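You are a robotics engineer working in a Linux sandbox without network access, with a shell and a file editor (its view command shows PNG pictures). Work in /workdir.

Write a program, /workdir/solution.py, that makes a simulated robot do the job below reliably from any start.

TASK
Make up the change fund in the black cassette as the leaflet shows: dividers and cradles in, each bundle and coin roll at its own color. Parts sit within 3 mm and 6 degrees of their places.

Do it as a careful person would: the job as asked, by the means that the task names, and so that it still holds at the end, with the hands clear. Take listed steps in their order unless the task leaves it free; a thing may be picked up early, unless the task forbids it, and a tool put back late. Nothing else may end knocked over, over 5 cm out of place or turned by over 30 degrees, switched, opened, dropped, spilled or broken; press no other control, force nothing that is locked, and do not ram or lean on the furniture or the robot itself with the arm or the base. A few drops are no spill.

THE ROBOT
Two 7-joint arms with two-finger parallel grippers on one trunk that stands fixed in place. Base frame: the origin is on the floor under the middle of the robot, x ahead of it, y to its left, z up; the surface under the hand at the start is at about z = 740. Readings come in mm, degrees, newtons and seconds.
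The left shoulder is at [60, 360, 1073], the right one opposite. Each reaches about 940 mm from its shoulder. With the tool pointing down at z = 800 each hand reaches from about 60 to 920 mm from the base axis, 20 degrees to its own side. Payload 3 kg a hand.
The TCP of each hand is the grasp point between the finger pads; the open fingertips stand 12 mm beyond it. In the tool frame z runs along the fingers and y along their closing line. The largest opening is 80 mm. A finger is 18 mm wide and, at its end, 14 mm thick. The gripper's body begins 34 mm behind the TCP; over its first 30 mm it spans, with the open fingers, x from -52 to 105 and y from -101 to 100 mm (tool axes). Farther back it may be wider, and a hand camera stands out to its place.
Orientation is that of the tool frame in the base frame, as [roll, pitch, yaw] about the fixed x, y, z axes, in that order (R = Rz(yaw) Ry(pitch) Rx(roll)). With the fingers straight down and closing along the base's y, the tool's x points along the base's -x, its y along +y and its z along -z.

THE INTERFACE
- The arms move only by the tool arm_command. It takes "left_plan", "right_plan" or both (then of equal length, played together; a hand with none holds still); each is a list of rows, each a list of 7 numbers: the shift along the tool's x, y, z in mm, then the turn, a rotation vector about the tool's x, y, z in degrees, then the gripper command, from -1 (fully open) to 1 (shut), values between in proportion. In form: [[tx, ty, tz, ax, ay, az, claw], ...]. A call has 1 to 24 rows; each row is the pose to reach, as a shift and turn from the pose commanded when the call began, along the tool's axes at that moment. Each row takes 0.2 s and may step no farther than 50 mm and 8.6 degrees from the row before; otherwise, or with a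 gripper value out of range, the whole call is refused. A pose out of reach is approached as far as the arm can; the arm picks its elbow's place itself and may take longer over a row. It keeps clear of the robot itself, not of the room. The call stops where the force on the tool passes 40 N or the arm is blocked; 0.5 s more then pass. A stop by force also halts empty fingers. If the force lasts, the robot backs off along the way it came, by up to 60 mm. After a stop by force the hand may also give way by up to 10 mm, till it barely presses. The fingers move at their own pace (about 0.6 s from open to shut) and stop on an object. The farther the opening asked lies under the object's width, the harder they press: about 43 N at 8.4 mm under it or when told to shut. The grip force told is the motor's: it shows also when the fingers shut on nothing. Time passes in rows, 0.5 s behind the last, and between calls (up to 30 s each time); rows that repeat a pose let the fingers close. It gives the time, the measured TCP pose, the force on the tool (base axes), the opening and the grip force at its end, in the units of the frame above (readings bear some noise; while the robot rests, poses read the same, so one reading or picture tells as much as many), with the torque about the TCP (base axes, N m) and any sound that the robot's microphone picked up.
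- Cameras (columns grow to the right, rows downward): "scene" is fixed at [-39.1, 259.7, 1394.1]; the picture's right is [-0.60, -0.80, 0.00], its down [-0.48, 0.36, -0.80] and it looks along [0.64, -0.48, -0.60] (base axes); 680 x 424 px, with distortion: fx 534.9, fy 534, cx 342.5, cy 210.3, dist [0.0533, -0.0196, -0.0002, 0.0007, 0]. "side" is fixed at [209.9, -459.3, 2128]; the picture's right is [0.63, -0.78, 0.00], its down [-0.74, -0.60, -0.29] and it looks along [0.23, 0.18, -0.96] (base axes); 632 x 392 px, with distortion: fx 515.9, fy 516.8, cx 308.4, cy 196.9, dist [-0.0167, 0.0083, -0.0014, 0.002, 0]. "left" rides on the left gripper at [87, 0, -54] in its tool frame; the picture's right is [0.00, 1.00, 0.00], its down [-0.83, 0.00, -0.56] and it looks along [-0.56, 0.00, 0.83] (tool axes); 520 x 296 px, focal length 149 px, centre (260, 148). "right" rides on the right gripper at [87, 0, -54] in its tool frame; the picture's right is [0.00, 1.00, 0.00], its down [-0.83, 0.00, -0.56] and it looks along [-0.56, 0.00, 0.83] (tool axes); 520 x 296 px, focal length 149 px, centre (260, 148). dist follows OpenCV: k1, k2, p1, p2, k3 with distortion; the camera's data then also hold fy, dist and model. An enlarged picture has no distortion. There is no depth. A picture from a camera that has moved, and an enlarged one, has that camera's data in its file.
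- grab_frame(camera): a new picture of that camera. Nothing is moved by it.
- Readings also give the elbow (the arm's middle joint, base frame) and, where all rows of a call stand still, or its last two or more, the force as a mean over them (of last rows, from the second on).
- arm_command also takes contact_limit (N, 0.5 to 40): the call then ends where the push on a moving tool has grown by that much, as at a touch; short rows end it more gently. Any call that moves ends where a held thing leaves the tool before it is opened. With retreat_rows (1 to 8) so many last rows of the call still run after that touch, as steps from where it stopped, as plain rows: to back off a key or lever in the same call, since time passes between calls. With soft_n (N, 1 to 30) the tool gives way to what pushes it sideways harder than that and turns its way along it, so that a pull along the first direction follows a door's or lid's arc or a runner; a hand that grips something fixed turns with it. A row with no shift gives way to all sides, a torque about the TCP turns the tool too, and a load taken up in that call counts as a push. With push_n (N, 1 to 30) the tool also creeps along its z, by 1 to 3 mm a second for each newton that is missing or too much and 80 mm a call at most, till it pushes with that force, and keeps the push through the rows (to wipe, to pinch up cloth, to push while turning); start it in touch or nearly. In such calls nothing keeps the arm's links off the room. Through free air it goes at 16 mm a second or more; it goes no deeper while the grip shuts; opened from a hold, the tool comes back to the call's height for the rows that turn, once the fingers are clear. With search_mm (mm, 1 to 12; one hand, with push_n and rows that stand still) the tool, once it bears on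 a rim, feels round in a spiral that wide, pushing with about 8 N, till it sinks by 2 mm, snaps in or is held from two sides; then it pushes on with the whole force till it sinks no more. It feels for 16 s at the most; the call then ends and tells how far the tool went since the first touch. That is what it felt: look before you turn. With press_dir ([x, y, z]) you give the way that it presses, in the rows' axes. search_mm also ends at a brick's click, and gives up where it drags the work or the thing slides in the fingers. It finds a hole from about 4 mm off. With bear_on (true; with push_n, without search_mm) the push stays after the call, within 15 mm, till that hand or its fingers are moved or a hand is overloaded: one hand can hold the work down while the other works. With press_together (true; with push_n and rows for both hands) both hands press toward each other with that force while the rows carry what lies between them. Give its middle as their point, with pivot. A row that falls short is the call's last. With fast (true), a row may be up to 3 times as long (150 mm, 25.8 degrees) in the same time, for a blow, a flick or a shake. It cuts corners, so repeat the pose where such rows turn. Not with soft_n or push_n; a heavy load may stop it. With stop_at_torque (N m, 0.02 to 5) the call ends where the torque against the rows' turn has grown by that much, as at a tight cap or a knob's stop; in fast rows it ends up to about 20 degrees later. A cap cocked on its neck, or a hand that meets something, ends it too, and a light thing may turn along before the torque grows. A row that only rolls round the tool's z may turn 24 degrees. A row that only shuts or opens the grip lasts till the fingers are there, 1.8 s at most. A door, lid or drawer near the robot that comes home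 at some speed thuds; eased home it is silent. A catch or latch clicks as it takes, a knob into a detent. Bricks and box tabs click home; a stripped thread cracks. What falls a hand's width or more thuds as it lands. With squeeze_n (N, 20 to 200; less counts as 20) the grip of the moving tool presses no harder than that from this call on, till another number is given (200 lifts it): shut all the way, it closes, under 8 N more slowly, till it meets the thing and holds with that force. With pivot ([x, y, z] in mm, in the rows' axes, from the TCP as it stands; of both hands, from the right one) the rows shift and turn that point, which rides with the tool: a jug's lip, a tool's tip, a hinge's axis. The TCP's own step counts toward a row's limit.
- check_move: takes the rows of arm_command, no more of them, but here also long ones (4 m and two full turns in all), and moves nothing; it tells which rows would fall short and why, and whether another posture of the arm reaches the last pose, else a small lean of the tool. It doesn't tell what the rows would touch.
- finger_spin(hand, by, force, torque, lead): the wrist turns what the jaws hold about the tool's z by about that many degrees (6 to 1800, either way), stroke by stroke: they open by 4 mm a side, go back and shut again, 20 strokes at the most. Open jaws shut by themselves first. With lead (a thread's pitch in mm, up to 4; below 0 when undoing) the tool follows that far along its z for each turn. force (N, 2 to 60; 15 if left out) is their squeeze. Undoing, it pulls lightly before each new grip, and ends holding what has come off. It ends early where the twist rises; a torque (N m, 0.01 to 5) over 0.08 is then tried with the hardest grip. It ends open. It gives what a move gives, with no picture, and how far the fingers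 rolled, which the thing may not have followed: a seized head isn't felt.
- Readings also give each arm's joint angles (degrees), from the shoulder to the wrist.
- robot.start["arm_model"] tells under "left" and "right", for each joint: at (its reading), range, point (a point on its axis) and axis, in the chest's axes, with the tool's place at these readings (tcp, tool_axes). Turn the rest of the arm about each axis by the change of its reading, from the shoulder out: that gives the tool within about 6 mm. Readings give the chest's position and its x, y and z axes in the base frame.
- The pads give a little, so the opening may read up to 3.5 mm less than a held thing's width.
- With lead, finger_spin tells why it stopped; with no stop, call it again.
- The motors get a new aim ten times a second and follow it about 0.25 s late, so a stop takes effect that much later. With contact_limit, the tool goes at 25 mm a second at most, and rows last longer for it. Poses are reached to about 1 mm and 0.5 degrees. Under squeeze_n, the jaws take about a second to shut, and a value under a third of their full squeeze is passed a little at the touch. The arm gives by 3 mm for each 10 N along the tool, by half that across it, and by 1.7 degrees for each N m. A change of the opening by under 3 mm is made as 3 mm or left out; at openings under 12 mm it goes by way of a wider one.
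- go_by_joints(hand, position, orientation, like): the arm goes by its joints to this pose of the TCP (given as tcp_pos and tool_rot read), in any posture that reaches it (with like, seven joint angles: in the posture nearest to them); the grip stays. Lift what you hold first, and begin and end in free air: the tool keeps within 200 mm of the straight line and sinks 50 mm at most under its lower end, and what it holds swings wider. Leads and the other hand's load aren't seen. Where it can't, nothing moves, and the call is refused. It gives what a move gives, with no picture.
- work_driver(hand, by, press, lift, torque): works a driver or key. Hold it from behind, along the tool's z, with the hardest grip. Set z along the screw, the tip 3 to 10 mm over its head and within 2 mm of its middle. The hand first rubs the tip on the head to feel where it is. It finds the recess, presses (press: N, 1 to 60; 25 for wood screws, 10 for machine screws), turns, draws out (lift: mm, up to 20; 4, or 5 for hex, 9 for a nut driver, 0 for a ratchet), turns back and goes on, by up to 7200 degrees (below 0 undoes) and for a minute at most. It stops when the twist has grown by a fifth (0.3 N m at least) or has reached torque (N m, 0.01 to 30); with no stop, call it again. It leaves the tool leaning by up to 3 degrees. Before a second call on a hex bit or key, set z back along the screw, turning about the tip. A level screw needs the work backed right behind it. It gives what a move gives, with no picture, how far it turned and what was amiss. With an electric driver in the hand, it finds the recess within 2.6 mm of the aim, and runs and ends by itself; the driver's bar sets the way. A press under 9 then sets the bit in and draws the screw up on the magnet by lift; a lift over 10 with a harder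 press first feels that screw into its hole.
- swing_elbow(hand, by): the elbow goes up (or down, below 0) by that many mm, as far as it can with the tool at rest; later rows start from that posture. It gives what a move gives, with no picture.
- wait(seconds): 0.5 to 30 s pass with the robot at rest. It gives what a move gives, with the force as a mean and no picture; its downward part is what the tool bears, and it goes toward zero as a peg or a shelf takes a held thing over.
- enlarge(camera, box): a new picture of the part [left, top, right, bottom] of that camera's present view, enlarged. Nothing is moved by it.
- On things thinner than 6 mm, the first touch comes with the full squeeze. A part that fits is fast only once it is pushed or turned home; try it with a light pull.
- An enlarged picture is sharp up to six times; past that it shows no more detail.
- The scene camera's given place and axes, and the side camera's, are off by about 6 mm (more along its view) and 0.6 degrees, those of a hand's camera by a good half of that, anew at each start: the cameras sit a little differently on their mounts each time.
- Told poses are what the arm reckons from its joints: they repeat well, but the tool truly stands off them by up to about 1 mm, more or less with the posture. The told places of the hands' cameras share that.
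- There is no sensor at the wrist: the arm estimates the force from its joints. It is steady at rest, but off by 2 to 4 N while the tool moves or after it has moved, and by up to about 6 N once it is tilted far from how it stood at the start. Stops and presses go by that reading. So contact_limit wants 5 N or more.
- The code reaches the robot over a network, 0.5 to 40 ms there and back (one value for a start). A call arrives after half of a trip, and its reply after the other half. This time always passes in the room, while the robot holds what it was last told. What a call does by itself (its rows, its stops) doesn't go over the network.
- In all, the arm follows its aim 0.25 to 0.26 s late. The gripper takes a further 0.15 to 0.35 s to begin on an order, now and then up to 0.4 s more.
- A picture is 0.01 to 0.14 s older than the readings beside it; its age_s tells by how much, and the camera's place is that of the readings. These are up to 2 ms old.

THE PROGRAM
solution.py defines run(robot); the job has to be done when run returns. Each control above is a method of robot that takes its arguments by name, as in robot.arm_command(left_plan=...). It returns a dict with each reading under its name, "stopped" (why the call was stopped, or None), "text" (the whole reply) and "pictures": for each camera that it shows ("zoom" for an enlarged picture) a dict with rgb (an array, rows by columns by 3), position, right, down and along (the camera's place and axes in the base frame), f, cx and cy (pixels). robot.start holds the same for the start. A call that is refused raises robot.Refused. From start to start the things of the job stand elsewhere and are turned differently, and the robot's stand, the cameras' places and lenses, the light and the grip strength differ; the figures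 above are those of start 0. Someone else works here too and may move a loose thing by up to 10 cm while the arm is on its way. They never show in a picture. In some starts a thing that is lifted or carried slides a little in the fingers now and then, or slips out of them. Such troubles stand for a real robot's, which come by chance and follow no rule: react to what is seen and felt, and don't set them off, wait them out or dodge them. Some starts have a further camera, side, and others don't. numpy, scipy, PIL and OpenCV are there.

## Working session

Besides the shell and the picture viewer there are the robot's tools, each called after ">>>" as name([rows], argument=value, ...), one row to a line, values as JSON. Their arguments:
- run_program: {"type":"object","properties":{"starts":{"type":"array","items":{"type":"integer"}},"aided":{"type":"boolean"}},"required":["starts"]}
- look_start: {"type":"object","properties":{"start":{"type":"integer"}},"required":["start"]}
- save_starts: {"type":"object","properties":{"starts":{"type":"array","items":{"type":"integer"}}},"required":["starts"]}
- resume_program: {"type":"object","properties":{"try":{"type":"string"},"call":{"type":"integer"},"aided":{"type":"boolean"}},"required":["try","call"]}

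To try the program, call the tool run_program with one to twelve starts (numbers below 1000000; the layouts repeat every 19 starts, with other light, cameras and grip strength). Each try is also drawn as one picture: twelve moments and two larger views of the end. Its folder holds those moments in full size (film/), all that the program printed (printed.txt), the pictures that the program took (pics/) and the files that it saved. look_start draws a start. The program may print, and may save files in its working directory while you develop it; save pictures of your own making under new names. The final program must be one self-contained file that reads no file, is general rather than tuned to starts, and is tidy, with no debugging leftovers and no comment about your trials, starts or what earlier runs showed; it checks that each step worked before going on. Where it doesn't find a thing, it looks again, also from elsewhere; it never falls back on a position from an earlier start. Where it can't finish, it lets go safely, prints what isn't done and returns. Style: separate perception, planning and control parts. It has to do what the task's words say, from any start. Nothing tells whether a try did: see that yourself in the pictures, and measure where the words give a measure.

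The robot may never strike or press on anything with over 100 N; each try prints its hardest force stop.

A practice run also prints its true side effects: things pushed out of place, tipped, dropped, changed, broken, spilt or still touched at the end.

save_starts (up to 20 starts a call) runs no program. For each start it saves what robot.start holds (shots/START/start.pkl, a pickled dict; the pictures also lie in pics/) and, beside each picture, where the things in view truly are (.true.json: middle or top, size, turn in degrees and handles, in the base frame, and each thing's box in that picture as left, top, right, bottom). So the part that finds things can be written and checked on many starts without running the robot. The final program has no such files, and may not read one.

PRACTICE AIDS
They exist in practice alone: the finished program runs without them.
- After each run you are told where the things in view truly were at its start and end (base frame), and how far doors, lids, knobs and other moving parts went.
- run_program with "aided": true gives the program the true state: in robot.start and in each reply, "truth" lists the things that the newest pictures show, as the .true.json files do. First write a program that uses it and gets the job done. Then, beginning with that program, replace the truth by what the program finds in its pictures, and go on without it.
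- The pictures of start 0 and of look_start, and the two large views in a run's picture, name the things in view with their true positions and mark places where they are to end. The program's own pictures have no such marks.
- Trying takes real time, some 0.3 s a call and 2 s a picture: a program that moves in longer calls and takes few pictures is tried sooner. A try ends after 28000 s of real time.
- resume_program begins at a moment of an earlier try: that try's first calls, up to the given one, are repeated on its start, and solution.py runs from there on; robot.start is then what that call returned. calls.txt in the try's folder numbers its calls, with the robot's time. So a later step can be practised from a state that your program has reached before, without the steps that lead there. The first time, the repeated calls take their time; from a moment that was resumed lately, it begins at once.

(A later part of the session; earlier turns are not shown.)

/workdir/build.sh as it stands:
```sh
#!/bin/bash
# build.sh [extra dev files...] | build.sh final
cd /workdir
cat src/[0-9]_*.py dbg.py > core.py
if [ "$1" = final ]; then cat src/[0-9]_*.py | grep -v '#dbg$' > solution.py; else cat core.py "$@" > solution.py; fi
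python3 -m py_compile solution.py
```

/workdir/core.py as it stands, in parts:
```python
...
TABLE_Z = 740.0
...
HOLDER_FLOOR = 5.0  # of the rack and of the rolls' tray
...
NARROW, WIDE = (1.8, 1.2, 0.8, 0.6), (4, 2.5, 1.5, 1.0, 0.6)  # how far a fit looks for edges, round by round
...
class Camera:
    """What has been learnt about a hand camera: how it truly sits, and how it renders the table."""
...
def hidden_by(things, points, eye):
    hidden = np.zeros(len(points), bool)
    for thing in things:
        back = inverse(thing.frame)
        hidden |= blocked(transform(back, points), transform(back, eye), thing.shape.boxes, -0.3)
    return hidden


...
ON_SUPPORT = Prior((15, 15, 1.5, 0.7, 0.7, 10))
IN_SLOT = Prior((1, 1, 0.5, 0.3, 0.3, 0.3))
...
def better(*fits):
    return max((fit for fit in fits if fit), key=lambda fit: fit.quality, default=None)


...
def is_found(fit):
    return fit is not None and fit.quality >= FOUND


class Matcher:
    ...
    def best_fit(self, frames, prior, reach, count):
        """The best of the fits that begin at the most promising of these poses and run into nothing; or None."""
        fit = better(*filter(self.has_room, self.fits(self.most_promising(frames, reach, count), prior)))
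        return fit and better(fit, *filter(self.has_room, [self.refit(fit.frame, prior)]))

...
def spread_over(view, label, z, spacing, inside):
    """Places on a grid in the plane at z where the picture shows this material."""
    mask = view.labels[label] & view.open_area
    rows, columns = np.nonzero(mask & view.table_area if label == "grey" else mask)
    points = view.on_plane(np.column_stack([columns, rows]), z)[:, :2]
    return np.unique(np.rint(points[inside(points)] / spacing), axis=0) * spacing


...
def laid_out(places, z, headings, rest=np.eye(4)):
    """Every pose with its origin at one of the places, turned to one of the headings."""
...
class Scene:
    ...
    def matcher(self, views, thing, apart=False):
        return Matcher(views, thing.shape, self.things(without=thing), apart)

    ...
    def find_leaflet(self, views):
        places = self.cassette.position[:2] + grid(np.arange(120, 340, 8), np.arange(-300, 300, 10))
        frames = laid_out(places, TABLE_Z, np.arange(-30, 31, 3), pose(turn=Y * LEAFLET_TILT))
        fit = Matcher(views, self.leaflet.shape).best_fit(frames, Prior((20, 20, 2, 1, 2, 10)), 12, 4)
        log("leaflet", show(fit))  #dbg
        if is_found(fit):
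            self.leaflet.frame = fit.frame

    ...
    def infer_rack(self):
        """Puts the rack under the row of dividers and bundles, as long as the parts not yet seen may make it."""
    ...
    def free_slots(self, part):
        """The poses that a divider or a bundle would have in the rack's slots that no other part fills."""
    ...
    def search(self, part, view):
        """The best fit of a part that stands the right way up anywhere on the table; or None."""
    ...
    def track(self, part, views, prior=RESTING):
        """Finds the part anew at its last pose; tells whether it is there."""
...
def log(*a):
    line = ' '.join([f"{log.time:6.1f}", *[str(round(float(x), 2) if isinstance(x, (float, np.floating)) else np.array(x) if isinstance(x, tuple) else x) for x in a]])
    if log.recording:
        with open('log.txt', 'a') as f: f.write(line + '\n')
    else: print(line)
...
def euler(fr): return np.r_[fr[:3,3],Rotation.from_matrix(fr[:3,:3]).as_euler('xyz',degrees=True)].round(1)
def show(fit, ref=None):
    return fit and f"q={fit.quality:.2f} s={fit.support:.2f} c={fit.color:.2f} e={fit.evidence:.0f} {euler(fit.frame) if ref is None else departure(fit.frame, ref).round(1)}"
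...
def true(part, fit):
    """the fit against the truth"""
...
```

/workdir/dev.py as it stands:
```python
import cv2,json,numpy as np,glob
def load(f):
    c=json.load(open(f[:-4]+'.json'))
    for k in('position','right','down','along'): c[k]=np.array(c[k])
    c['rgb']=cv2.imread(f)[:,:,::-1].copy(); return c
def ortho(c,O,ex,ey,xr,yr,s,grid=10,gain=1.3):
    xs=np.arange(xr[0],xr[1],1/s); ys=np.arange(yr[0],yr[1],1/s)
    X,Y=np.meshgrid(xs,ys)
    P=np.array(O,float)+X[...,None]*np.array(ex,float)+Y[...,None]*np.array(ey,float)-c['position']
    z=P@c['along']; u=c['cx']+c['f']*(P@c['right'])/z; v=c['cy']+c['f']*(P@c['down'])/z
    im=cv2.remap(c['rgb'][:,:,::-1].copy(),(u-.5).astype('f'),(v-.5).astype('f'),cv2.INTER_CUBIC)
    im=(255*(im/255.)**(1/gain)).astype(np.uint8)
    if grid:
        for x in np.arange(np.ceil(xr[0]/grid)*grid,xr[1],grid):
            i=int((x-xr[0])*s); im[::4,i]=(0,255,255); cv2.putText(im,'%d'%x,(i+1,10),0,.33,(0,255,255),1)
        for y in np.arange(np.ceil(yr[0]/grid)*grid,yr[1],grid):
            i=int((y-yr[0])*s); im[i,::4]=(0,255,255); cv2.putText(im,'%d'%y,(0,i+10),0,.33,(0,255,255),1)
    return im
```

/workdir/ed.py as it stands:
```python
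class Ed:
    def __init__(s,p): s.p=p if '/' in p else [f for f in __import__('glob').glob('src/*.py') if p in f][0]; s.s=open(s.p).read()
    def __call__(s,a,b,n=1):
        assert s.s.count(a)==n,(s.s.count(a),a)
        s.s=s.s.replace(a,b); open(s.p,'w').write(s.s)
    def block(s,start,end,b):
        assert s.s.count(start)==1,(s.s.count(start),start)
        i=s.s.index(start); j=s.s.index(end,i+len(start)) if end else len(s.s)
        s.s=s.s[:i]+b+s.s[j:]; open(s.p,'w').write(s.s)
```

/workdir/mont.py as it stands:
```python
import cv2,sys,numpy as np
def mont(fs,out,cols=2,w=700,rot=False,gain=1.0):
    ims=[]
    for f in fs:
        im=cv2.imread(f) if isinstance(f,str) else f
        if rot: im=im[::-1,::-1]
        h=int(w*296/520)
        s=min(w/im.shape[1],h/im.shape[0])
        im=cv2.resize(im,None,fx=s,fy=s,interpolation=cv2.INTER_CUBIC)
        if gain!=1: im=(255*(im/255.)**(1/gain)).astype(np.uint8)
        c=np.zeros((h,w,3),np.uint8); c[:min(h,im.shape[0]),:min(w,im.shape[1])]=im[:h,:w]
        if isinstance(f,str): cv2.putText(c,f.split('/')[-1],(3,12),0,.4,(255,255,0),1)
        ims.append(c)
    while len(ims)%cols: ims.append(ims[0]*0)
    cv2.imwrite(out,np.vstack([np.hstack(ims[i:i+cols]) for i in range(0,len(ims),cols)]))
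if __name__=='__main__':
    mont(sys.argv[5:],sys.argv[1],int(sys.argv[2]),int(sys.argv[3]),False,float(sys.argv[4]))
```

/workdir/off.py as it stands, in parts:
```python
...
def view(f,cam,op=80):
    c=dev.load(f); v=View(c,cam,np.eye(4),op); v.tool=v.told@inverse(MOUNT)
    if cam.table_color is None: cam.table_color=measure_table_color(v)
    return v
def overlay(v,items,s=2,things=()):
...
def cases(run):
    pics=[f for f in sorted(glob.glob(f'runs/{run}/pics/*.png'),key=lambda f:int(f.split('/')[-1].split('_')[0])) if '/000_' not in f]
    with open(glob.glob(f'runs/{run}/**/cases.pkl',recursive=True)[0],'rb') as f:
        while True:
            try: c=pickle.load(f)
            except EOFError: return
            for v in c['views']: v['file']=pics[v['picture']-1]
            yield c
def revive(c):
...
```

```bash
cd /workdir && grep -E "survey|calibrated|leaflet" runs/014_start0/log.txt | cut -c1-190 | head -40; echo; grep -E "survey|calibrated|leaflet" runs/014_start6/log.txt | cut -c1-190 | head -40; python3 odd.py 014_start0 014_start6 014_start8
```

```text
  21.6 calibrated [ 624.88 -229.53  739.07    0.05    0.07    0.04] [ 0.13 -0.16 -1.34  0.16  0.33  0.15]
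  21.6 leaflet q=0.83 s=0.83 c=1.00 e=62 [ 861.4 -309.4  740.1   -0.1   32.3    4.9]
  26.9 survey blue bundle q=0.90 s=0.90 c=1.00 e=263 [547.7 114.8 777.6   0.2  -0.1  -1. ] ERR [-0.3  0.8 -0.4] yaw -0 tilt 0
  26.9 survey red bundle q=0.89 s=0.89 c=0.98 e=195 [549.2 191.6 775.9   0.3   0.   -1. ] ERR [ 0.2  1.6 -2.1] yaw 0 tilt 0
  26.9 survey yellow bundle q=1.00 s=1.00 c=1.00 e=244 [546.8  77.4 777.8   1.5   0.1  -1.2] ERR [-0.2  1.4 -0.2] yaw -0 tilt 0
  26.9 survey purple bundle q=0.88 s=0.88 c=0.99 e=197 [548.3 153.  777.5   0.5  -0.   -0.9] ERR [-0.7  1.  -0.5] yaw 0 tilt 0
  26.9 survey divider q=0.83 s=0.83 c=1.00 e=198 [964.3  14.3 767.2  -0.6  -0.   -2.8] ERR [417.3 -23.7   0.2] yaw -2 tilt 0
  26.9 survey divider q=0.82 s=0.82 c=0.84 e=92 [836.5 -53.8 766.9  -0.1  -0.5 -85.9] ERR [291.5 -15.8  -0.1] yaw -85 tilt 0
  26.9 survey divider q=0.67 s=0.67 c=1.00 e=75 [545.6  35.6 766.8  -0.2   0.1  -1.3] ERR [-1.4 -2.4 -0.2] yaw -0 tilt 0
  55.7 calibrated [ 623.7  -228.81  739.19    0.13    0.24   -0.1 ] [ 0.88 -1.62  3.8  -0.43  0.27  0.1 ]
  60.8 survey orange cradle q=0.73 s=0.73 c=0.93 e=50 [ 396.6 -412.   753.1   -0.1   -0.1    1.7] ERR [-1.4 -5.   0.1] yaw 90 tilt 0
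  60.8 survey green cradle q=0.97 s=0.97 c=1.00 e=193 [ 453.8 -639.3  752.8   -0.2   -0.4   51.5] ERR [-1.2  2.7 -0.2] yaw -89 tilt 0
  60.8 survey blue cradle q=0.90 s=0.90 c=1.00 e=167 [ 608.  -452.4  753.6    0.2   -0.4  -18.2] ERR [-1.   1.6  0.6] yaw 90 tilt 0
  60.8 survey red cradle q=0.97 s=0.97 c=1.00 e=195 [ 616.7 -577.7  753.3    0.7    0.1  -52.8] ERR [-1.3  2.3  0.3] yaw -90 tilt 0
  60.8 survey orange roll q=0.98 s=0.98 c=1.00 e=74 [ 722.7 -540.5  757.4    0.    -0.1    3.2] ERR [-1.3  1.5  0.4] yaw 89 tilt 90
  60.8 survey blue roll q=0.93 s=0.93 c=0.97 e=69 [ 725.2 -591.3  755.9   -0.    -0.     5.3] ERR [-2.8  2.7 -0.1] yaw -89 tilt 90
  60.8 survey red roll q=0.98 s=0.98 c=1.00 e=78 [ 719.2 -489.7  754.7    0.    -0.     3.7] ERR [-1.8  1.3 -0.3] yaw 90 tilt 90
  60.8 survey green roll q=0.94 s=0.94 c=0.85 e=65 [ 715.7 -438.2  754.2    0.    -0.2    3.4] ERR [-1.3  1.8  0.2] yaw 89 tilt 90
 103.5 survey divider q=0.88 s=0.88 c=1.00 e=173 [920.1  15.7 767.1  -0.8   0.1  -2.8] ERR [373.1 -22.3   0.1] yaw -2 tilt 0
 134.0 survey divider q=0.64 s=0.64 c=1.00 e=45 [960.2   3.4 767.3   0.1  -0.6  46.6] ERR [414.2   3.4   0.3] yaw 48 tilt 0
 139.0 survey divider q=0.48 s=0.59 c=0.62 e=31 [ 833.5 -320.5  767.2   -0.2    0.2  -77.3] ERR [ 288.5 -282.5    0.2] yaw -76 tilt 0
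 143.5 survey divider q=0.70 s=0.70 c=0.98 e=86 [ 516.9 -258.5  766.9   -0.2   -0.    88. ] ERR [ -28.1 -220.5   -0.1] yaw 89 tilt 0
 148.0 survey divider q=0.92 s=0.92 c=1.00 e=99 [539.8 -23.6 767.2  -0.1   0.1  -1.3] ERR [-5.2 14.4  0.2] yaw -0 tilt 0
 257.1 survey divider q=0.82 s=0.82 c=1.00 e=192 [964.   13.8 767.2  -0.6  -0.   -2.9] ERR [338.  168.8  -2.8] yaw -3 tilt 0
 287.8 survey divider q=0.64 s=0.64 c=1.00 e=63 [927.9 -28.7 766.9   0.    0.1  37. ] ERR [301.9 126.3  -3.1] yaw 37 tilt 0
 292.1 survey divider q=0.69 s=0.69 c=0.84 e=65 [840.1 -80.6 766.9  -0.   -0.  -85.3] ERR [214.1  74.4  -3.1] yaw -85 tilt 0
 296.8 survey divider q=0.68 s=0.68 c=0.93 e=96 [ 515.9 -279.3  766.9   -0.3    0.    89.1] ERR [-110.1 -124.3   -3.1] yaw 89 tilt 0
 301.2 survey divider q=0.83 s=0.83 c=1.00 e=95 [536.2   1.1 767.2  -0.1   0.1  -1.4] ERR [-9.8  1.1  0.2] yaw -0 tilt 0

  26.3 calibrated [724.81 -80.72 739.85  -0.01   0.03  -0.16] [-2.14  0.93 -4.71 -0.09  0.07  0.33]
  26.3 leaflet q=0.81 s=0.93 c=0.67 e=98 [923.6  32.1 738.7  -0.5  32.3  -0.2]
  31.2 survey blue bundle q=0.81 s=0.81 c=1.00 e=230 [704.  264.9 777.8  -0.8   0.2  17.2] ERR [ 1.  -1.1 -0.2] yaw 0 tilt 0
  31.2 survey red bundle q=0.91 s=0.91 c=0.99 e=228 [681.1 338.  778.    0.1   0.1  17.3] ERR [ 1.1 -1.  -0. ] yaw 0 tilt 0
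  31.2 survey yellow bundle q=1.00 s=1.00 c=1.00 e=273 [715.2 229.  778.   -0.1  -0.   17.1] ERR [ 1.2 -1.  -0. ] yaw 0 tilt 0
  31.2 survey purple bundle q=0.92 s=0.92 c=1.00 e=235 [692.8 301.9 777.9   0.    0.1  17.3] ERR [ 0.8 -1.1 -0.1] yaw 0 tilt 0
  31.2 survey divider q=0.85 s=0.85 c=0.81 e=96 [902.5 146.5 767.1   0.1   0.1  90.4] ERR [154.5  25.5   0.1] yaw 73 tilt 0
  31.2 survey divider q=0.82 s=0.82 c=0.89 e=159 [738.1 156.9 767.9   0.2  -0.4  17.2] ERR [ 1.1 -0.1  0.9] yaw 0 tilt 0
  31.2 survey divider q=0.82 s=0.84 c=0.78 e=164 [748.5 120.4 766.7   0.3  -0.4  17.8] ERR [ 0.5 -0.6 -0.3] yaw 1 tilt 0
  58.6 calibrated [724.74 -80.78 739.36  -0.01   0.06  -0.09] [-1.73 -3.26  4.11  0.44  0.17  0.08]
  63.5 survey orange cradle q=0.88 s=0.88 c=1.00 e=115 [ 688.4 -354.1  752.8    0.1   -0.1    5.4] ERR [-0.6 -1.1 -0.2] yaw 89 tilt 0
  63.5 survey green cradle q=0.93 s=0.93 c=1.00 e=179 [ 626.1 -486.7  752.7    0.     0.2  -60.2] ERR [-0.9 -0.7 -0.3] yaw 90 tilt 0
  63.5 survey blue cradle q=0.95 s=0.95 c=1.00 e=185 [ 676.  -280.9  753.3    0.    -0.3   -2.2] ERR [-1.  -0.9  0.3] yaw 90 tilt 0
  63.5 survey red cradle q=0.96 s=0.96 c=1.00 e=171 [ 565.5 -354.7  752.7    0.1   -0.1   11.1] ERR [-1.5 -0.7 -0.3] yaw -90 tilt 0
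  63.5 survey orange roll q=0.94 s=0.94 c=1.00 e=69 [ 823.8 -392.1  757.4    0.    -0.1   -0.8] ERR [-1.2 -1.1  0.4] yaw 89 tilt 90
  63.5 survey blue roll q=0.87 s=0.87 c=1.00 e=55 [ 823.3 -444.4  756.    -0.    -0.1    0.4] ERR [-1.7 -0.4 -0. ] yaw -90 tilt 90
  63.5 survey red roll q=0.95 s=0.95 c=1.00 e=73 [ 824.1 -340.6  754.8   -0.    -0.    -0.8] ERR [-0.9 -0.6 -0.2] yaw 89 tilt 90
  63.5 survey green roll q=0.91 s=0.92 c=0.79 e=65 [ 823.4 -290.4  754.2    0.    -0.    -1.5] ERR [-1.6 -2.4  0.2] yaw 89 tilt 90
##### runs/014_start0
   26.9 survey divider q=0.83 c=1.00 [964.3 14.3 767.2 -0.6 -0. -2.8] ERR [417.3 -23.7 0.2] yaw -2 tilt 0
   26.9 survey divider q=0.82 c=0.84 [836.5 -53.8 766.9 -0.1 -0.5 -85.9] ERR [291.5 -15.8 -0.1] yaw -85 tilt 0
   60.8 survey orange cradle q=0.73 c=0.93 [396.6 -412. 753.1 -0.1 -0.1 1.7] ERR [-1.4 -5. 0.1] yaw 90 tilt 0
60.8 == divider
   83.9 track divider q=0.45 c=0.98 [0.4 2.3 2. -1.9 -2.2 -0.3] ERR [291.9 -13.5 1.9] yaw -85 tilt 0
   83.9 way up [69, 56, 55, 74, 66, 74, 59]
   83.9 way up [69, 56, 55, 74, 66, 74, 59]
   83.9 explored divider q=0.53 c=0.82 [839. -60.6 783.6 1.2 -13.6 -85.3] ERR [294. -22.6 16.6] yaw -84 tilt 0
   83.9 way up [69, 56, 55, 74, 66, 74, 59]
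   83.9 way up [69, 56, 55, 74, 66, 74, 59]
   83.9 explored divider q=0.53 c=0.82 [839. -60.6 783.6 1.2 -13.6 -85.3] ERR [294. -22.6 16.6] yaw -84 tilt 0
   124.1 track divider q=0.17 c=0.39 [-7.3 -0.4 -0.5 -0.5 0.3 -0.2] ERR [365.9 -22.7 -0.4] yaw -2 tilt 0
   170.8 way up [1105, 699, 701, 699, 701, 262, 701]
   170.8 examined divider [545.2 -37.6 767.2 0.1 0.1 -1. ] ERR [0.2 0.4 0.2] yaw 0 tilt 0
199.6 == divider
   222.6 way up [224, 119, 128, -11, 45, 103, 114]
   222.6 explored divider q=0.68 c=0.81 [941.9 46.1 791.7 173.1 9.8 -164.9] ERR [315.9 201.1 21.7] yaw 15 tilt 0
   251.5 track divider q=0.12 c=0.13 [-8.2 -2.7 -3. 1.1 -0.2 0.4] ERR [307.6 198.4 18.7] yaw 15 tilt 0
   277.4 track divider q=0.07 c=0.09 [0.5 -0.5 -0.7 1.6 -0.2 0.2] ERR [338.5 168.4 -3.5] yaw -3 tilt 0
   323.7 way up [1158, 693, 695, 693, 693, 693, 695]
   323.7 examined divider [545.8 0.3 766.8 0.1 -0. -0.9] ERR [-0.2 0.3 -0.2] yaw 0 tilt 0
351.0 == divider
   372.1 sunk [-0.05 -0.38 30.22 0.12 0.04 -0.19]
   381.9 astray [-0.62 -0.15 -3.99 0.11 -0.06 0.02] F [-1.3 2.2 5.4]
471.4 == red cradle
   487.4 in hand 0.93 [0.7 -0. 0.9 -0. -7.7 -0.1] ERR [-0.4 0.9 -0.8] yaw 90 tilt 8
680.9 == purple bundle
   726.6 track divider q=0.40 c=0.32 [-0.2 -1.3 0.6 -3.1 0.1 -0. ] ERR [-1.8 0.1 0.6] yaw -0 tilt 0
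##### runs/014_start6
   31.2 survey divider q=0.85 c=0.81 [902.5 146.5 767.1 0.1 0.1 90.4] ERR [154.5 25.5 0.1] yaw 73 tilt 0
63.5 == divider
   86.8 way up [260, 414, 416, 410, 416, 208, 414]
   86.8 way up [192, 59, 73, 79, 23, 79, 61]
   86.8 explored divider q=0.76 c=0.97 [725.7 193.2 767. 0.1 0.2 -163. ] ERR [-0.3 -0.8 0. ] yaw 0 tilt 0
   113.2 way up [1087, 671, 671, 671, 673, 673, 673]
   113.2 examined divider [725.9 193.1 767.7 0.1 0. -162.8] ERR [-0.1 -0.9 0.7] yaw 0 tilt 0
286.3 == orange roll
   303.0 sunk [0.85 0.58 9.75 0.26 -0.3 -0.18]
##### runs/014_start8
99.7 == divider
   117.6 sunk [-0.11 -0.48 30.98 -0.04 -0.19 0.05]
132.7 == divider
   163.5 sunk [0.26 0.02 31.15 -0.16 -0.07 -0.09]
461.7 == purple bundle
   509.8 FINAL divider [2.99 1.01]
   509.8 track divider q=0.46 c=0.43 [-0.4 -1.1 0.9 -3.4 -0.3 0.1] ERR [-0.7 -1.7 0.5] yaw 0 tilt 0
```

```bash
cd /workdir && cat > t3.py <<'E'
from off import *
ims=[]
for run in ('014_start0','014_start6'):
    cs=[c for c in cases(run) if c['tag']=='search' and c['parts'][c['part']]['kind']=='divider']
    c=cs[2]; V,sc,part=revive(c)
    items=[(p.shape,p.frame) for p in sc.parts if p.frame is not None]+[(sc.leaflet.shape,sc.leaflet.frame)]
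    ims.append(overlay(V[0],items,s=2))
cv2.imwrite('v/a.png',np.vstack(ims))
E
python3 t3.py && echo ok
```

```text
ok
```

View /workdir/v/a.png

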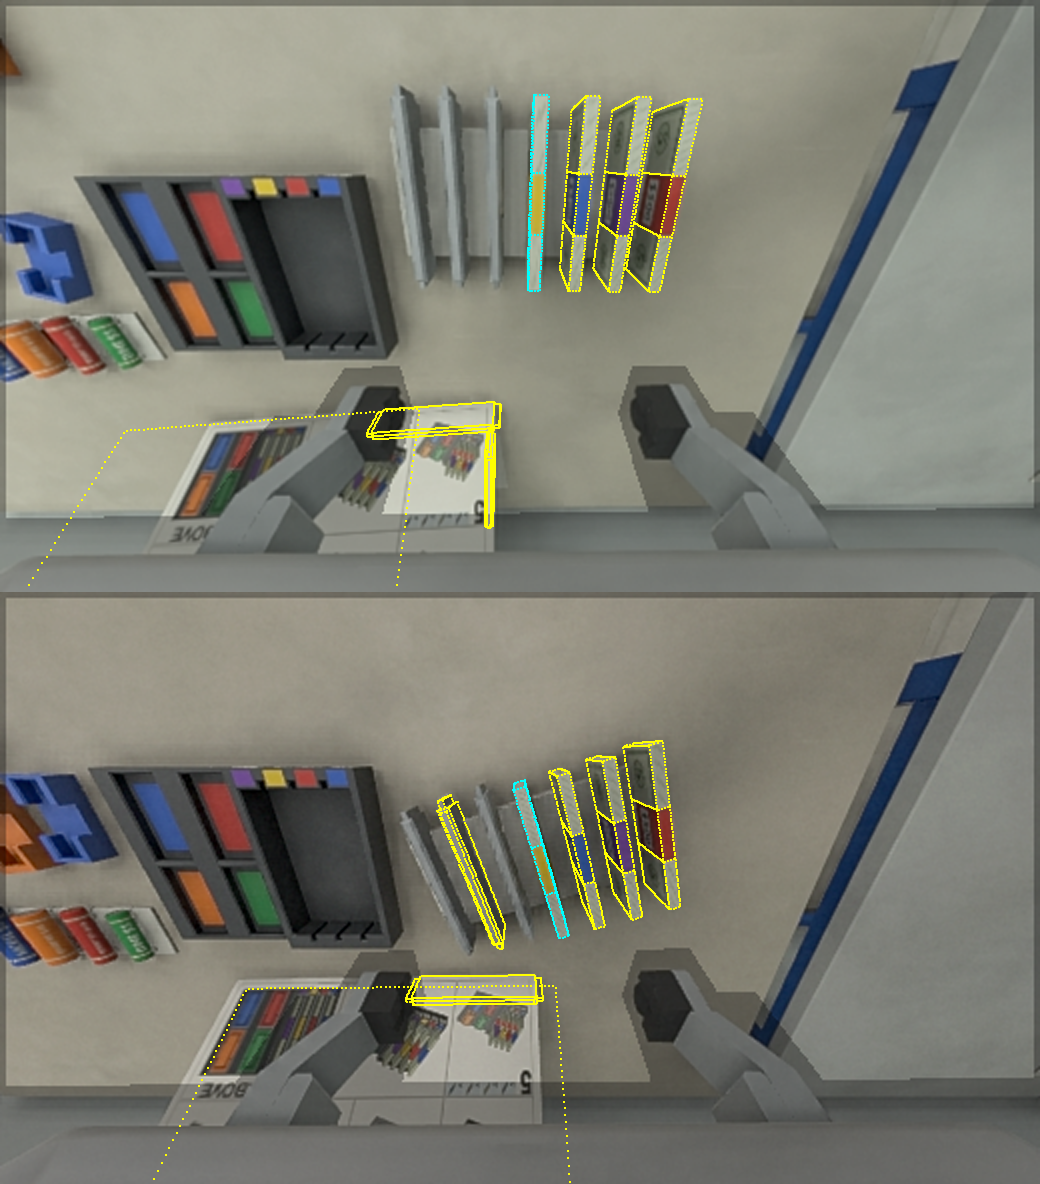

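```bash
cd /workdir && ls runs/014_start0/pics | head -12; python3 - <<'E'
import json,glob
for s in range(19):
    t=json.load(open(f'shots/{s}/pics/000_scene.true.json'))
    t=t if isinstance(t,list) else t.get('things',t)
    names={x['name']:x for x in t}
    if s==0: print([ (k) for k in names])
    for k,x in names.items():
        if 'leaf' in k or 'cassette' in k and 'label' not in k: print(s,k,x.get('centre'),x.get('yaw'),x.get('size'))
E
```

```text
000_left.json
000_left.png
000_right.json
000_right.png
000_scene.json
000_scene.png
000_side.json
000_side.png
004_left.json
004_left.png
008_left.json
008_left.png
['bill divider', 'one dollar bundle', 'five dollar bundle', 'ten dollar bundle', 'twenty dollar bundle', 'red coin cradle', 'penny roll', 'blue coin cradle', 'nickel roll', 'green coin cradle', 'dime roll', 'orange coin cradle', 'quarter roll', 'bill rack']
1 change fund cassette [625.0, -30.0, 761.0] -90.0 [270.0, 200.0, 42.0]
3 change fund cassette [625.0, -130.0, 761.0] -90.0 [270.0, 200.0, 42.0]
4 change fund cassette [675.0, -80.0, 761.0] -90.0 [270.0, 200.0, 42.0]
12 change fund cassette [625.0, -180.0, 761.0] -90.0 [270.0, 200.0, 42.0]
16 change fund cassette [675.0, -130.0, 761.0] -90.0 [270.0, 200.0, 42.0]
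17 change fund cassette [625.0, -80.0, 761.0] -90.0 [270.0, 200.0, 42.0]
```

```bash
cd /workdir && cat > t3.py <<'E'
from off import *
ims=[]
for run in ('014_start0','014_start3','014_start8','014_start15','014_start5','014_start6'):
    c=next(cases(run)); V,sc,part=revive(c)
    fs=sorted(glob.glob(f'runs/{run}/pics/*_left.png'))
    v=view(fs[2],Camera(V[0].camera.table_color,V[0].camera.mount_error)); print(run,fs[2],euler(sc.leaflet.frame),sc.cassette.position)
    ims.append(np.hstack([overlay(w,[(sc.leaflet.shape,sc.leaflet.frame)],s=1) for w in (v,V[0])]))
cv2.imwrite('v/a.png',np.vstack(ims))
E
python3 t3.py && echo ok
```

```text
014_start0 runs/014_start0/pics/008_left.png [ 861.4 -309.4  740.1   -0.1   32.3    4.9] [ 624.88 -229.53  739.07]
014_start3 runs/014_start3/pics/008_left.png [ 830.6 -222.8  739.9    0.1   33.     5.8] [ 624.45 -129.68  738.79]
014_start8 runs/014_start8/pics/008_left.png [ 911.1 -219.9  740.    -0.    33.     5.6] [ 724.32 -180.24  739.5 ]
014_start15 runs/014_start15/pics/008_left.png [1009.1 -279.2  736.2    0.5   32.     0.4] [ 774.77 -229.94  740.53]
014_start5 runs/014_start5/pics/008_left.png [ 877.4 -351.1  740.    -0.    33.1    7.1] [ 625.59 -229.75  739.6 ]
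014_start6 runs/014_start6/pics/008_left.png [923.6  32.1 738.7  -0.5  32.3  -0.2] [724.81 -80.72 739.85]
ok
```

View /workdir/v/a.png

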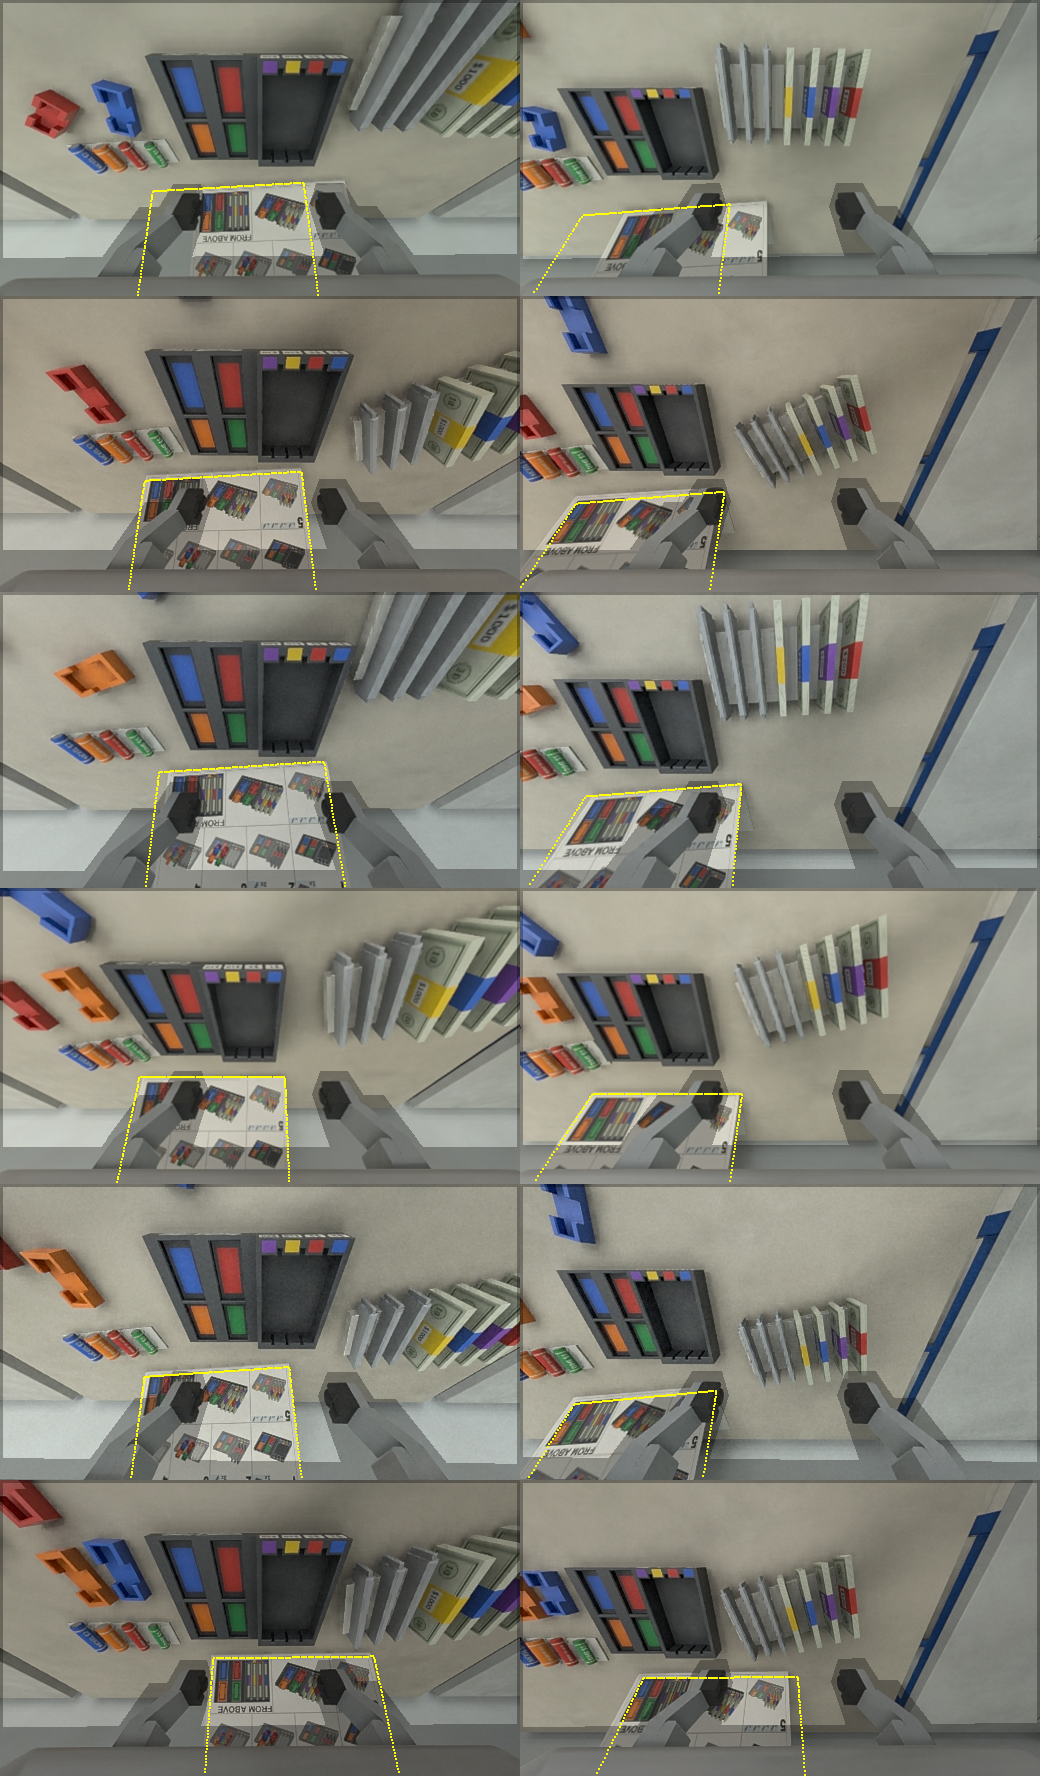

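```bash
cd /workdir && rm -rf src_v3 && cp -r src src_v3 && python3 - <<'E'
from ed import Ed
r=Ed('models')
r('''self.look = color or ("grey" if kind == "divider" else kind)  # the material that gives it away''','''self.look = color or ("grey" if kind in ("divider", "leaflet") else kind)  # the material that gives it away''')
r('''    spots += [((0, y, 6), -X, "white") for y in (-140, -70, 0, 70, 140)]
''','''    for y in (-210, -140, -70, 0, 70, 140, 210):
        spots += [((0, y, 6), -X, "white"), ((0, y, -8), -X, "table")]
''')
r=Ed('perception')
r.block('''        fits = [matcher.fit(slot, IN_SLOT, NARROW) for slot in self.free_slots(part)]''','''    def track(self, part''','''        fit = better(*(matcher.fit(slot, IN_SLOT, NARROW) for slot in self.free_slots(part)))
        if not is_found(fit):
            top = TABLE_Z + (0 if shape.kind == "cradle" else HOLDER_FLOOR) + shape.size[2]
            places = spread_over(view, shape.look, top - (8 if shape.kind == "cradle" else 1), 3, on_table)
            free = ~hidden_by(matcher.things, np.column_stack([places, np.full(len(places), top - 4)]), view.eye)
            frames = laid_out(places[free], top - shape.size[2] / 2, np.arange(-90, 90, 400 / shape.size[0]))
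            fit = matcher.best_fit(frames, ON_SUPPORT, 5, 6)
        log("survey", part, show(fit), true(part, fit))  #dbg
        return fit

''')
E
./build.sh && cat > t3.py <<'E'
from off import *
ims=[]
for run in ('014_start0','014_start3','014_start8','014_start15','014_start5','014_start6'):
    c=next(cases(run)); V,sc,part=revive(c); log.truth=c['truth']
    fs=sorted(glob.glob(f'runs/{run}/pics/*_left.png'))
    v=view(fs[2],Camera(V[0].camera.table_color,V[0].camera.mount_error)); print(run,fs[2],euler(sc.leaflet.frame),sc.cassette.position)
    t=time.time(); sc.find_leaflet([v,V[0]]); print(time.time()-t)
    for part in sorted([p for p in sc.parts if p.shape.kind in('divider','bundle')],key=lambda p:-p.shape.size[2]):
        fit=sc.search(part,V[0])
        if is_found(fit): part.frame=fit.frame; sc.infer_rack()
    ims.append(np.hstack([overlay(w,[(sc.leaflet.shape,sc.leaflet.frame)],s=1) for w in (v,V[0])]))
cv2.imwrite('v/a.png',np.vstack(ims))
E
python3 t3.py | cut -c1-150
```

```text
014_start0 runs/014_start0/pics/008_left.png [ 861.4 -309.4  740.1   -0.1   32.3    4.9] [ 624.88 -229.53  739.07]
   0.0 leaflet q=0.86 s=0.86 c=1.00 e=106 [ 848.2 -200.4  741.9    0.1   32.9    5.3]
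0.4731121063232422
   0.0 survey blue bundle q=0.90 s=0.90 c=1.00 e=263 [547.7 114.8 777.6   0.2  -0.1  -1. ] ERR [-0.3  0.8 -0.4] yaw -0 tilt 0
   0.0 survey red bundle q=0.84 s=0.84 c=0.98 e=177 [549.  190.5 777.8   0.   -0.   -1. ] ERR [-0.   0.5 -0.2] yaw 0 tilt 0
   0.0 survey yellow bundle q=0.92 s=0.92 c=1.00 e=212 [546.7  76.8 778.    0.3   0.   -1.1] ERR [-0.3  0.8 -0. ] yaw -0 tilt 0
   0.0 survey purple bundle q=0.87 s=0.87 c=0.99 e=194 [548.2 152.6 777.9   0.1  -0.   -0.9] ERR [-0.8  0.6 -0.1] yaw 0 tilt 0
   0.0 survey divider q=0.74 s=0.74 c=0.91 e=112 [545.3 -37.4 767.1  -0.    0.   -1. ] ERR [0.3 0.6 0.1] yaw 0 tilt 0
   0.0 survey divider q=0.63 s=0.63 c=1.00 e=48 [545.8   1.  767.   -0.   -0.   -0.9] ERR [-0.2  1.   0. ] yaw 0 tilt 0
   0.0 survey divider q=0.58 s=0.58 c=1.00 e=5 [546.3  39.3 767.    0.   -0.   -0.9] ERR [-0.7  1.3 -0. ] yaw 0 tilt 0
014_start3 runs/014_start3/pics/008_left.png [ 830.6 -222.8  739.9    0.1   33.     5.8] [ 624.45 -129.68  738.79]
   0.0 leaflet q=0.88 s=0.88 c=0.92 e=144 [ 800.6 -197.2  746.6    0.4   30.6    4.9]
0.472628116607666
   0.0 survey blue bundle q=0.81 s=0.81 c=1.00 e=226 [614.6 242.4 777.7  -0.9   0.2  26.5] ERR [-0.4 -0.6 -0.3] yaw 0 tilt 0
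   0.0 survey red bundle q=0.97 s=0.97 c=0.97 e=260 [581.  310.9 777.9   0.1   0.1  26.5] ERR [-1.  -0.1 -0.1] yaw 0 tilt 0
   0.0 survey yellow bundle q=1.00 s=1.00 c=1.00 e=273 [631.5 208.8 778.   -0.   -0.   26.3] ERR [-0.5 -0.2 -0. ] yaw 0 tilt 0
   0.0 survey purple bundle q=0.93 s=0.93 c=1.00 e=241 [597.9 276.9 777.9  -0.    0.   26.4] ERR [-1.1 -0.1 -0.1] yaw 0 tilt 0
   0.0 survey divider q=0.79 s=0.79 c=0.94 e=149 [665.5 141.4 767.    0.   -0.   26.5] ERR [-0.5  0.4  0. ] yaw 0 tilt 0
   0.0 survey divider q=0.71 s=0.71 c=1.00 e=93 [647.8 175.5 767.   -0.   -0.   26.5] ERR [-1.2  0.5 -0. ] yaw 0 tilt 0
   0.0 survey divider q=0.70 s=0.70 c=0.87 e=105 [681.9 107.2 767.    0.    0.   26.6] ERR [-1.1  0.2 -0. ] yaw 1 tilt 0
014_start8 runs/014_start8/pics/008_left.png [ 911.1 -219.9  740.    -0.    33.     5.6] [ 724.32 -180.24  739.5 ]
   0.0 leaflet q=0.78 s=0.78 c=1.00 e=119 [ 908.6 -220.2  741.2    0.1   33.8    5.6]
0.44390010833740234
   0.0 survey blue bundle q=0.90 s=0.90 c=1.00 e=261 [600.9 148.6 777.1   0.   -0.    3.6] ERR [-0.1 -0.4 -0.9] yaw -0 tilt 0
   0.0 survey red bundle q=0.81 s=0.81 c=0.98 e=168 [596.4 224.6 777.8   0.2  -0.    3.6] ERR [ 0.4 -0.4 -0.2] yaw -0 tilt 0
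   0.0 survey yellow bundle q=1.00 s=1.00 c=1.00 e=140 [603.4 110.5 778.    0.    0.    3.6] ERR [-0.6 -0.5  0. ] yaw -0 tilt 0
   0.0 survey purple bundle q=0.92 s=0.92 c=1.00 e=212 [598.8 186.8 777.9   0.2   0.    3.6] ERR [-0.2 -0.2 -0.1] yaw -0 tilt 0
   0.0 survey divider q=0.76 s=0.76 c=0.87 e=145 [610.4  -3.3 767.   -0.    0.    3.6] ERR [-0.6 -0.3  0. ] yaw -0 tilt 0
   0.0 survey divider q=0.67 s=0.67 c=0.95 e=91 [608.1  34.8 767.1   0.   -0.    3.5] ERR [-0.9 -0.2  0.1] yaw -0 tilt 0
   0.0 survey divider q=0.69 s=0.69 c=1.00 e=66 [603.6  70.1 767.3   0.6   0.1   2.7] ERR [-2.4 -2.9  0.3] yaw -1 tilt 0
014_start15 runs/014_start15/pics/008_left.png [1009.1 -279.2  736.2    0.5   32.     0.4] [ 774.77 -229.94  740.53]
   0.0 leaflet q=0.77 s=0.79 c=0.77 e=113 [1004.5 -269.7  738.1   -0.2   32.2   -1.6]
0.4329819679260254
   0.0 survey blue bundle q=0.90 s=0.90 c=0.95 e=257 [697.6 154.5 778.    0.8  -0.5  17.6] ERR [ 0.6  1.5 -0. ] yaw -0 tilt 0
   0.0 survey red bundle q=0.94 s=0.94 c=1.00 e=219 [674.2 226.5 777.8   0.   -0.   17.7] ERR [ 0.2  0.5 -0.2] yaw -0 tilt 0
   0.0 survey yellow bundle q=0.74 s=0.74 c=1.00 e=141 [709.2 117.7 777.9   0.1  -0.1  17.7] ERR [ 0.2  0.7 -0.1] yaw -0 tilt 0
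   0.0 survey purple bundle q=0.82 s=0.82 c=0.98 e=168 [685.6 190.2 778.    0.1  -0.   17.8] ERR [ 0.6  0.2 -0. ] yaw -0 tilt 0
   0.0 survey divider q=0.70 s=0.70 c=1.00 e=75 [719.9  82.4 767.   -0.1   0.   17.9] ERR [-0.1  1.4 -0. ] yaw -0 tilt 0
   0.0 survey divider q=0.72 s=0.72 c=1.00 e=107 [744.2   8.5 767.1   0.1  -0.   17.9] ERR [ 0.2 -0.5  0.1] yaw -0 tilt 0
   0.0 survey divider q=0.66 s=0.66 c=1.00 e=56 [732.1  46.  766.9  -0.   -0.   17.9] ERR [ 0.1  1.  -0.1] yaw -0 tilt 0
014_start5 runs/014_start5/pics/008_left.png [ 877.4 -351.1  740.    -0.    33.1    7.1] [ 625.59 -229.75  739.6 ]
   0.0 leaflet q=0.89 s=0.89 c=1.00 e=153 [ 852.4 -354.8  743.1    1.3   34.2    8.3]
0.45045995712280273
   0.0 survey blue bundle q=0.84 s=0.84 c=1.00 e=242 [675.  144.2 777.7  -0.6   0.2  13.4] ERR [ 1.   0.2 -0.3] yaw 0 tilt 0
   0.0 survey red bundle q=0.92 s=0.92 c=0.96 e=214 [657.7 218.6 778.    0.    0.   13.5] ERR [ 0.7  0.6 -0. ] yaw 0 tilt 0
   0.0 survey yellow bundle q=1.00 s=1.00 c=1.00 e=272 [683.9 107.6 778.    0.1   0.   13.3] ERR [ 0.9  0.6 -0. ] yaw 0 tilt 0
   0.0 survey purple bundle q=0.94 s=0.94 c=0.99 e=229 [666.2 181.5 778.    0.1   0.   13.4] ERR [ 1.2  0.5 -0. ] yaw 0 tilt 0
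   0.0 survey divider q=0.73 s=0.73 c=0.85 e=115 [710.   -3.6 767.   -0.    0.   13.4] ERR [ 1.   0.4 -0. ] yaw 0 tilt 0
   0.0 survey divider q=0.71 s=0.71 c=0.98 e=97 [700.5  33.8 766.9  -0.   -0.   13.4] ERR [ 0.5  0.8 -0.1] yaw 0 tilt 0
   0.0 survey divider q=0.67 s=0.67 c=1.00 e=87 [692.2  70.9 766.9  -0.    0.   13.4] ERR [ 0.2  0.9 -0.1] yaw 0 tilt 0
014_start6 runs/014_start6/pics/008_left.png [923.6  32.1 738.7  -0.5  32.3  -0.2] [724.81 -80.72 739.85]
   0.0 leaflet q=0.62 s=0.83 c=0.55 e=121 [916.   10.3 732.9   0.6  33.6   2.2]
0.44559717178344727
   0.0 survey blue bundle q=0.81 s=0.81 c=1.00 e=230 [704.  264.9 777.8  -0.8   0.2  17.2] ERR [ 1.  -1.1 -0.2] yaw 0 tilt 0
   0.0 survey red bundle q=0.91 s=0.91 c=0.99 e=228 [681.1 338.  778.    0.1   0.1  17.3] ERR [ 1.1 -1.  -0. ] yaw 0 tilt 0
   0.0 survey yellow bundle q=1.00 s=1.00 c=1.00 e=273 [715.2 229.  778.   -0.1  -0.   17.1] ERR [ 1.2 -1.  -0. ] yaw 0 tilt 0
   0.0 survey purple bundle q=0.92 s=0.92 c=1.00 e=235 [692.8 301.9 777.9   0.    0.1  17.3] ERR [ 0.8 -1.1 -0.1] yaw 0 tilt 0
   0.0 survey divider q=0.81 s=0.81 c=0.89 e=154 [738.1 156.8 767.    0.   -0.   17.2] ERR [ 1.1 -0.2  0. ] yaw 0 tilt 0
   0.0 survey divider q=0.80 s=0.81 c=0.79 e=155 [748.6 120.5 767.    0.    0.   17.4] ERR [ 0.6 -0.5 -0. ] yaw 0 tilt 0
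   0.0 survey divider q=0.66 s=0.66 c=1.00 e=74 [726.4 193.2 767.   -0.    0.   17.3] ERR [ 0.4 -0.8 -0. ] yaw 0 tilt 0
```

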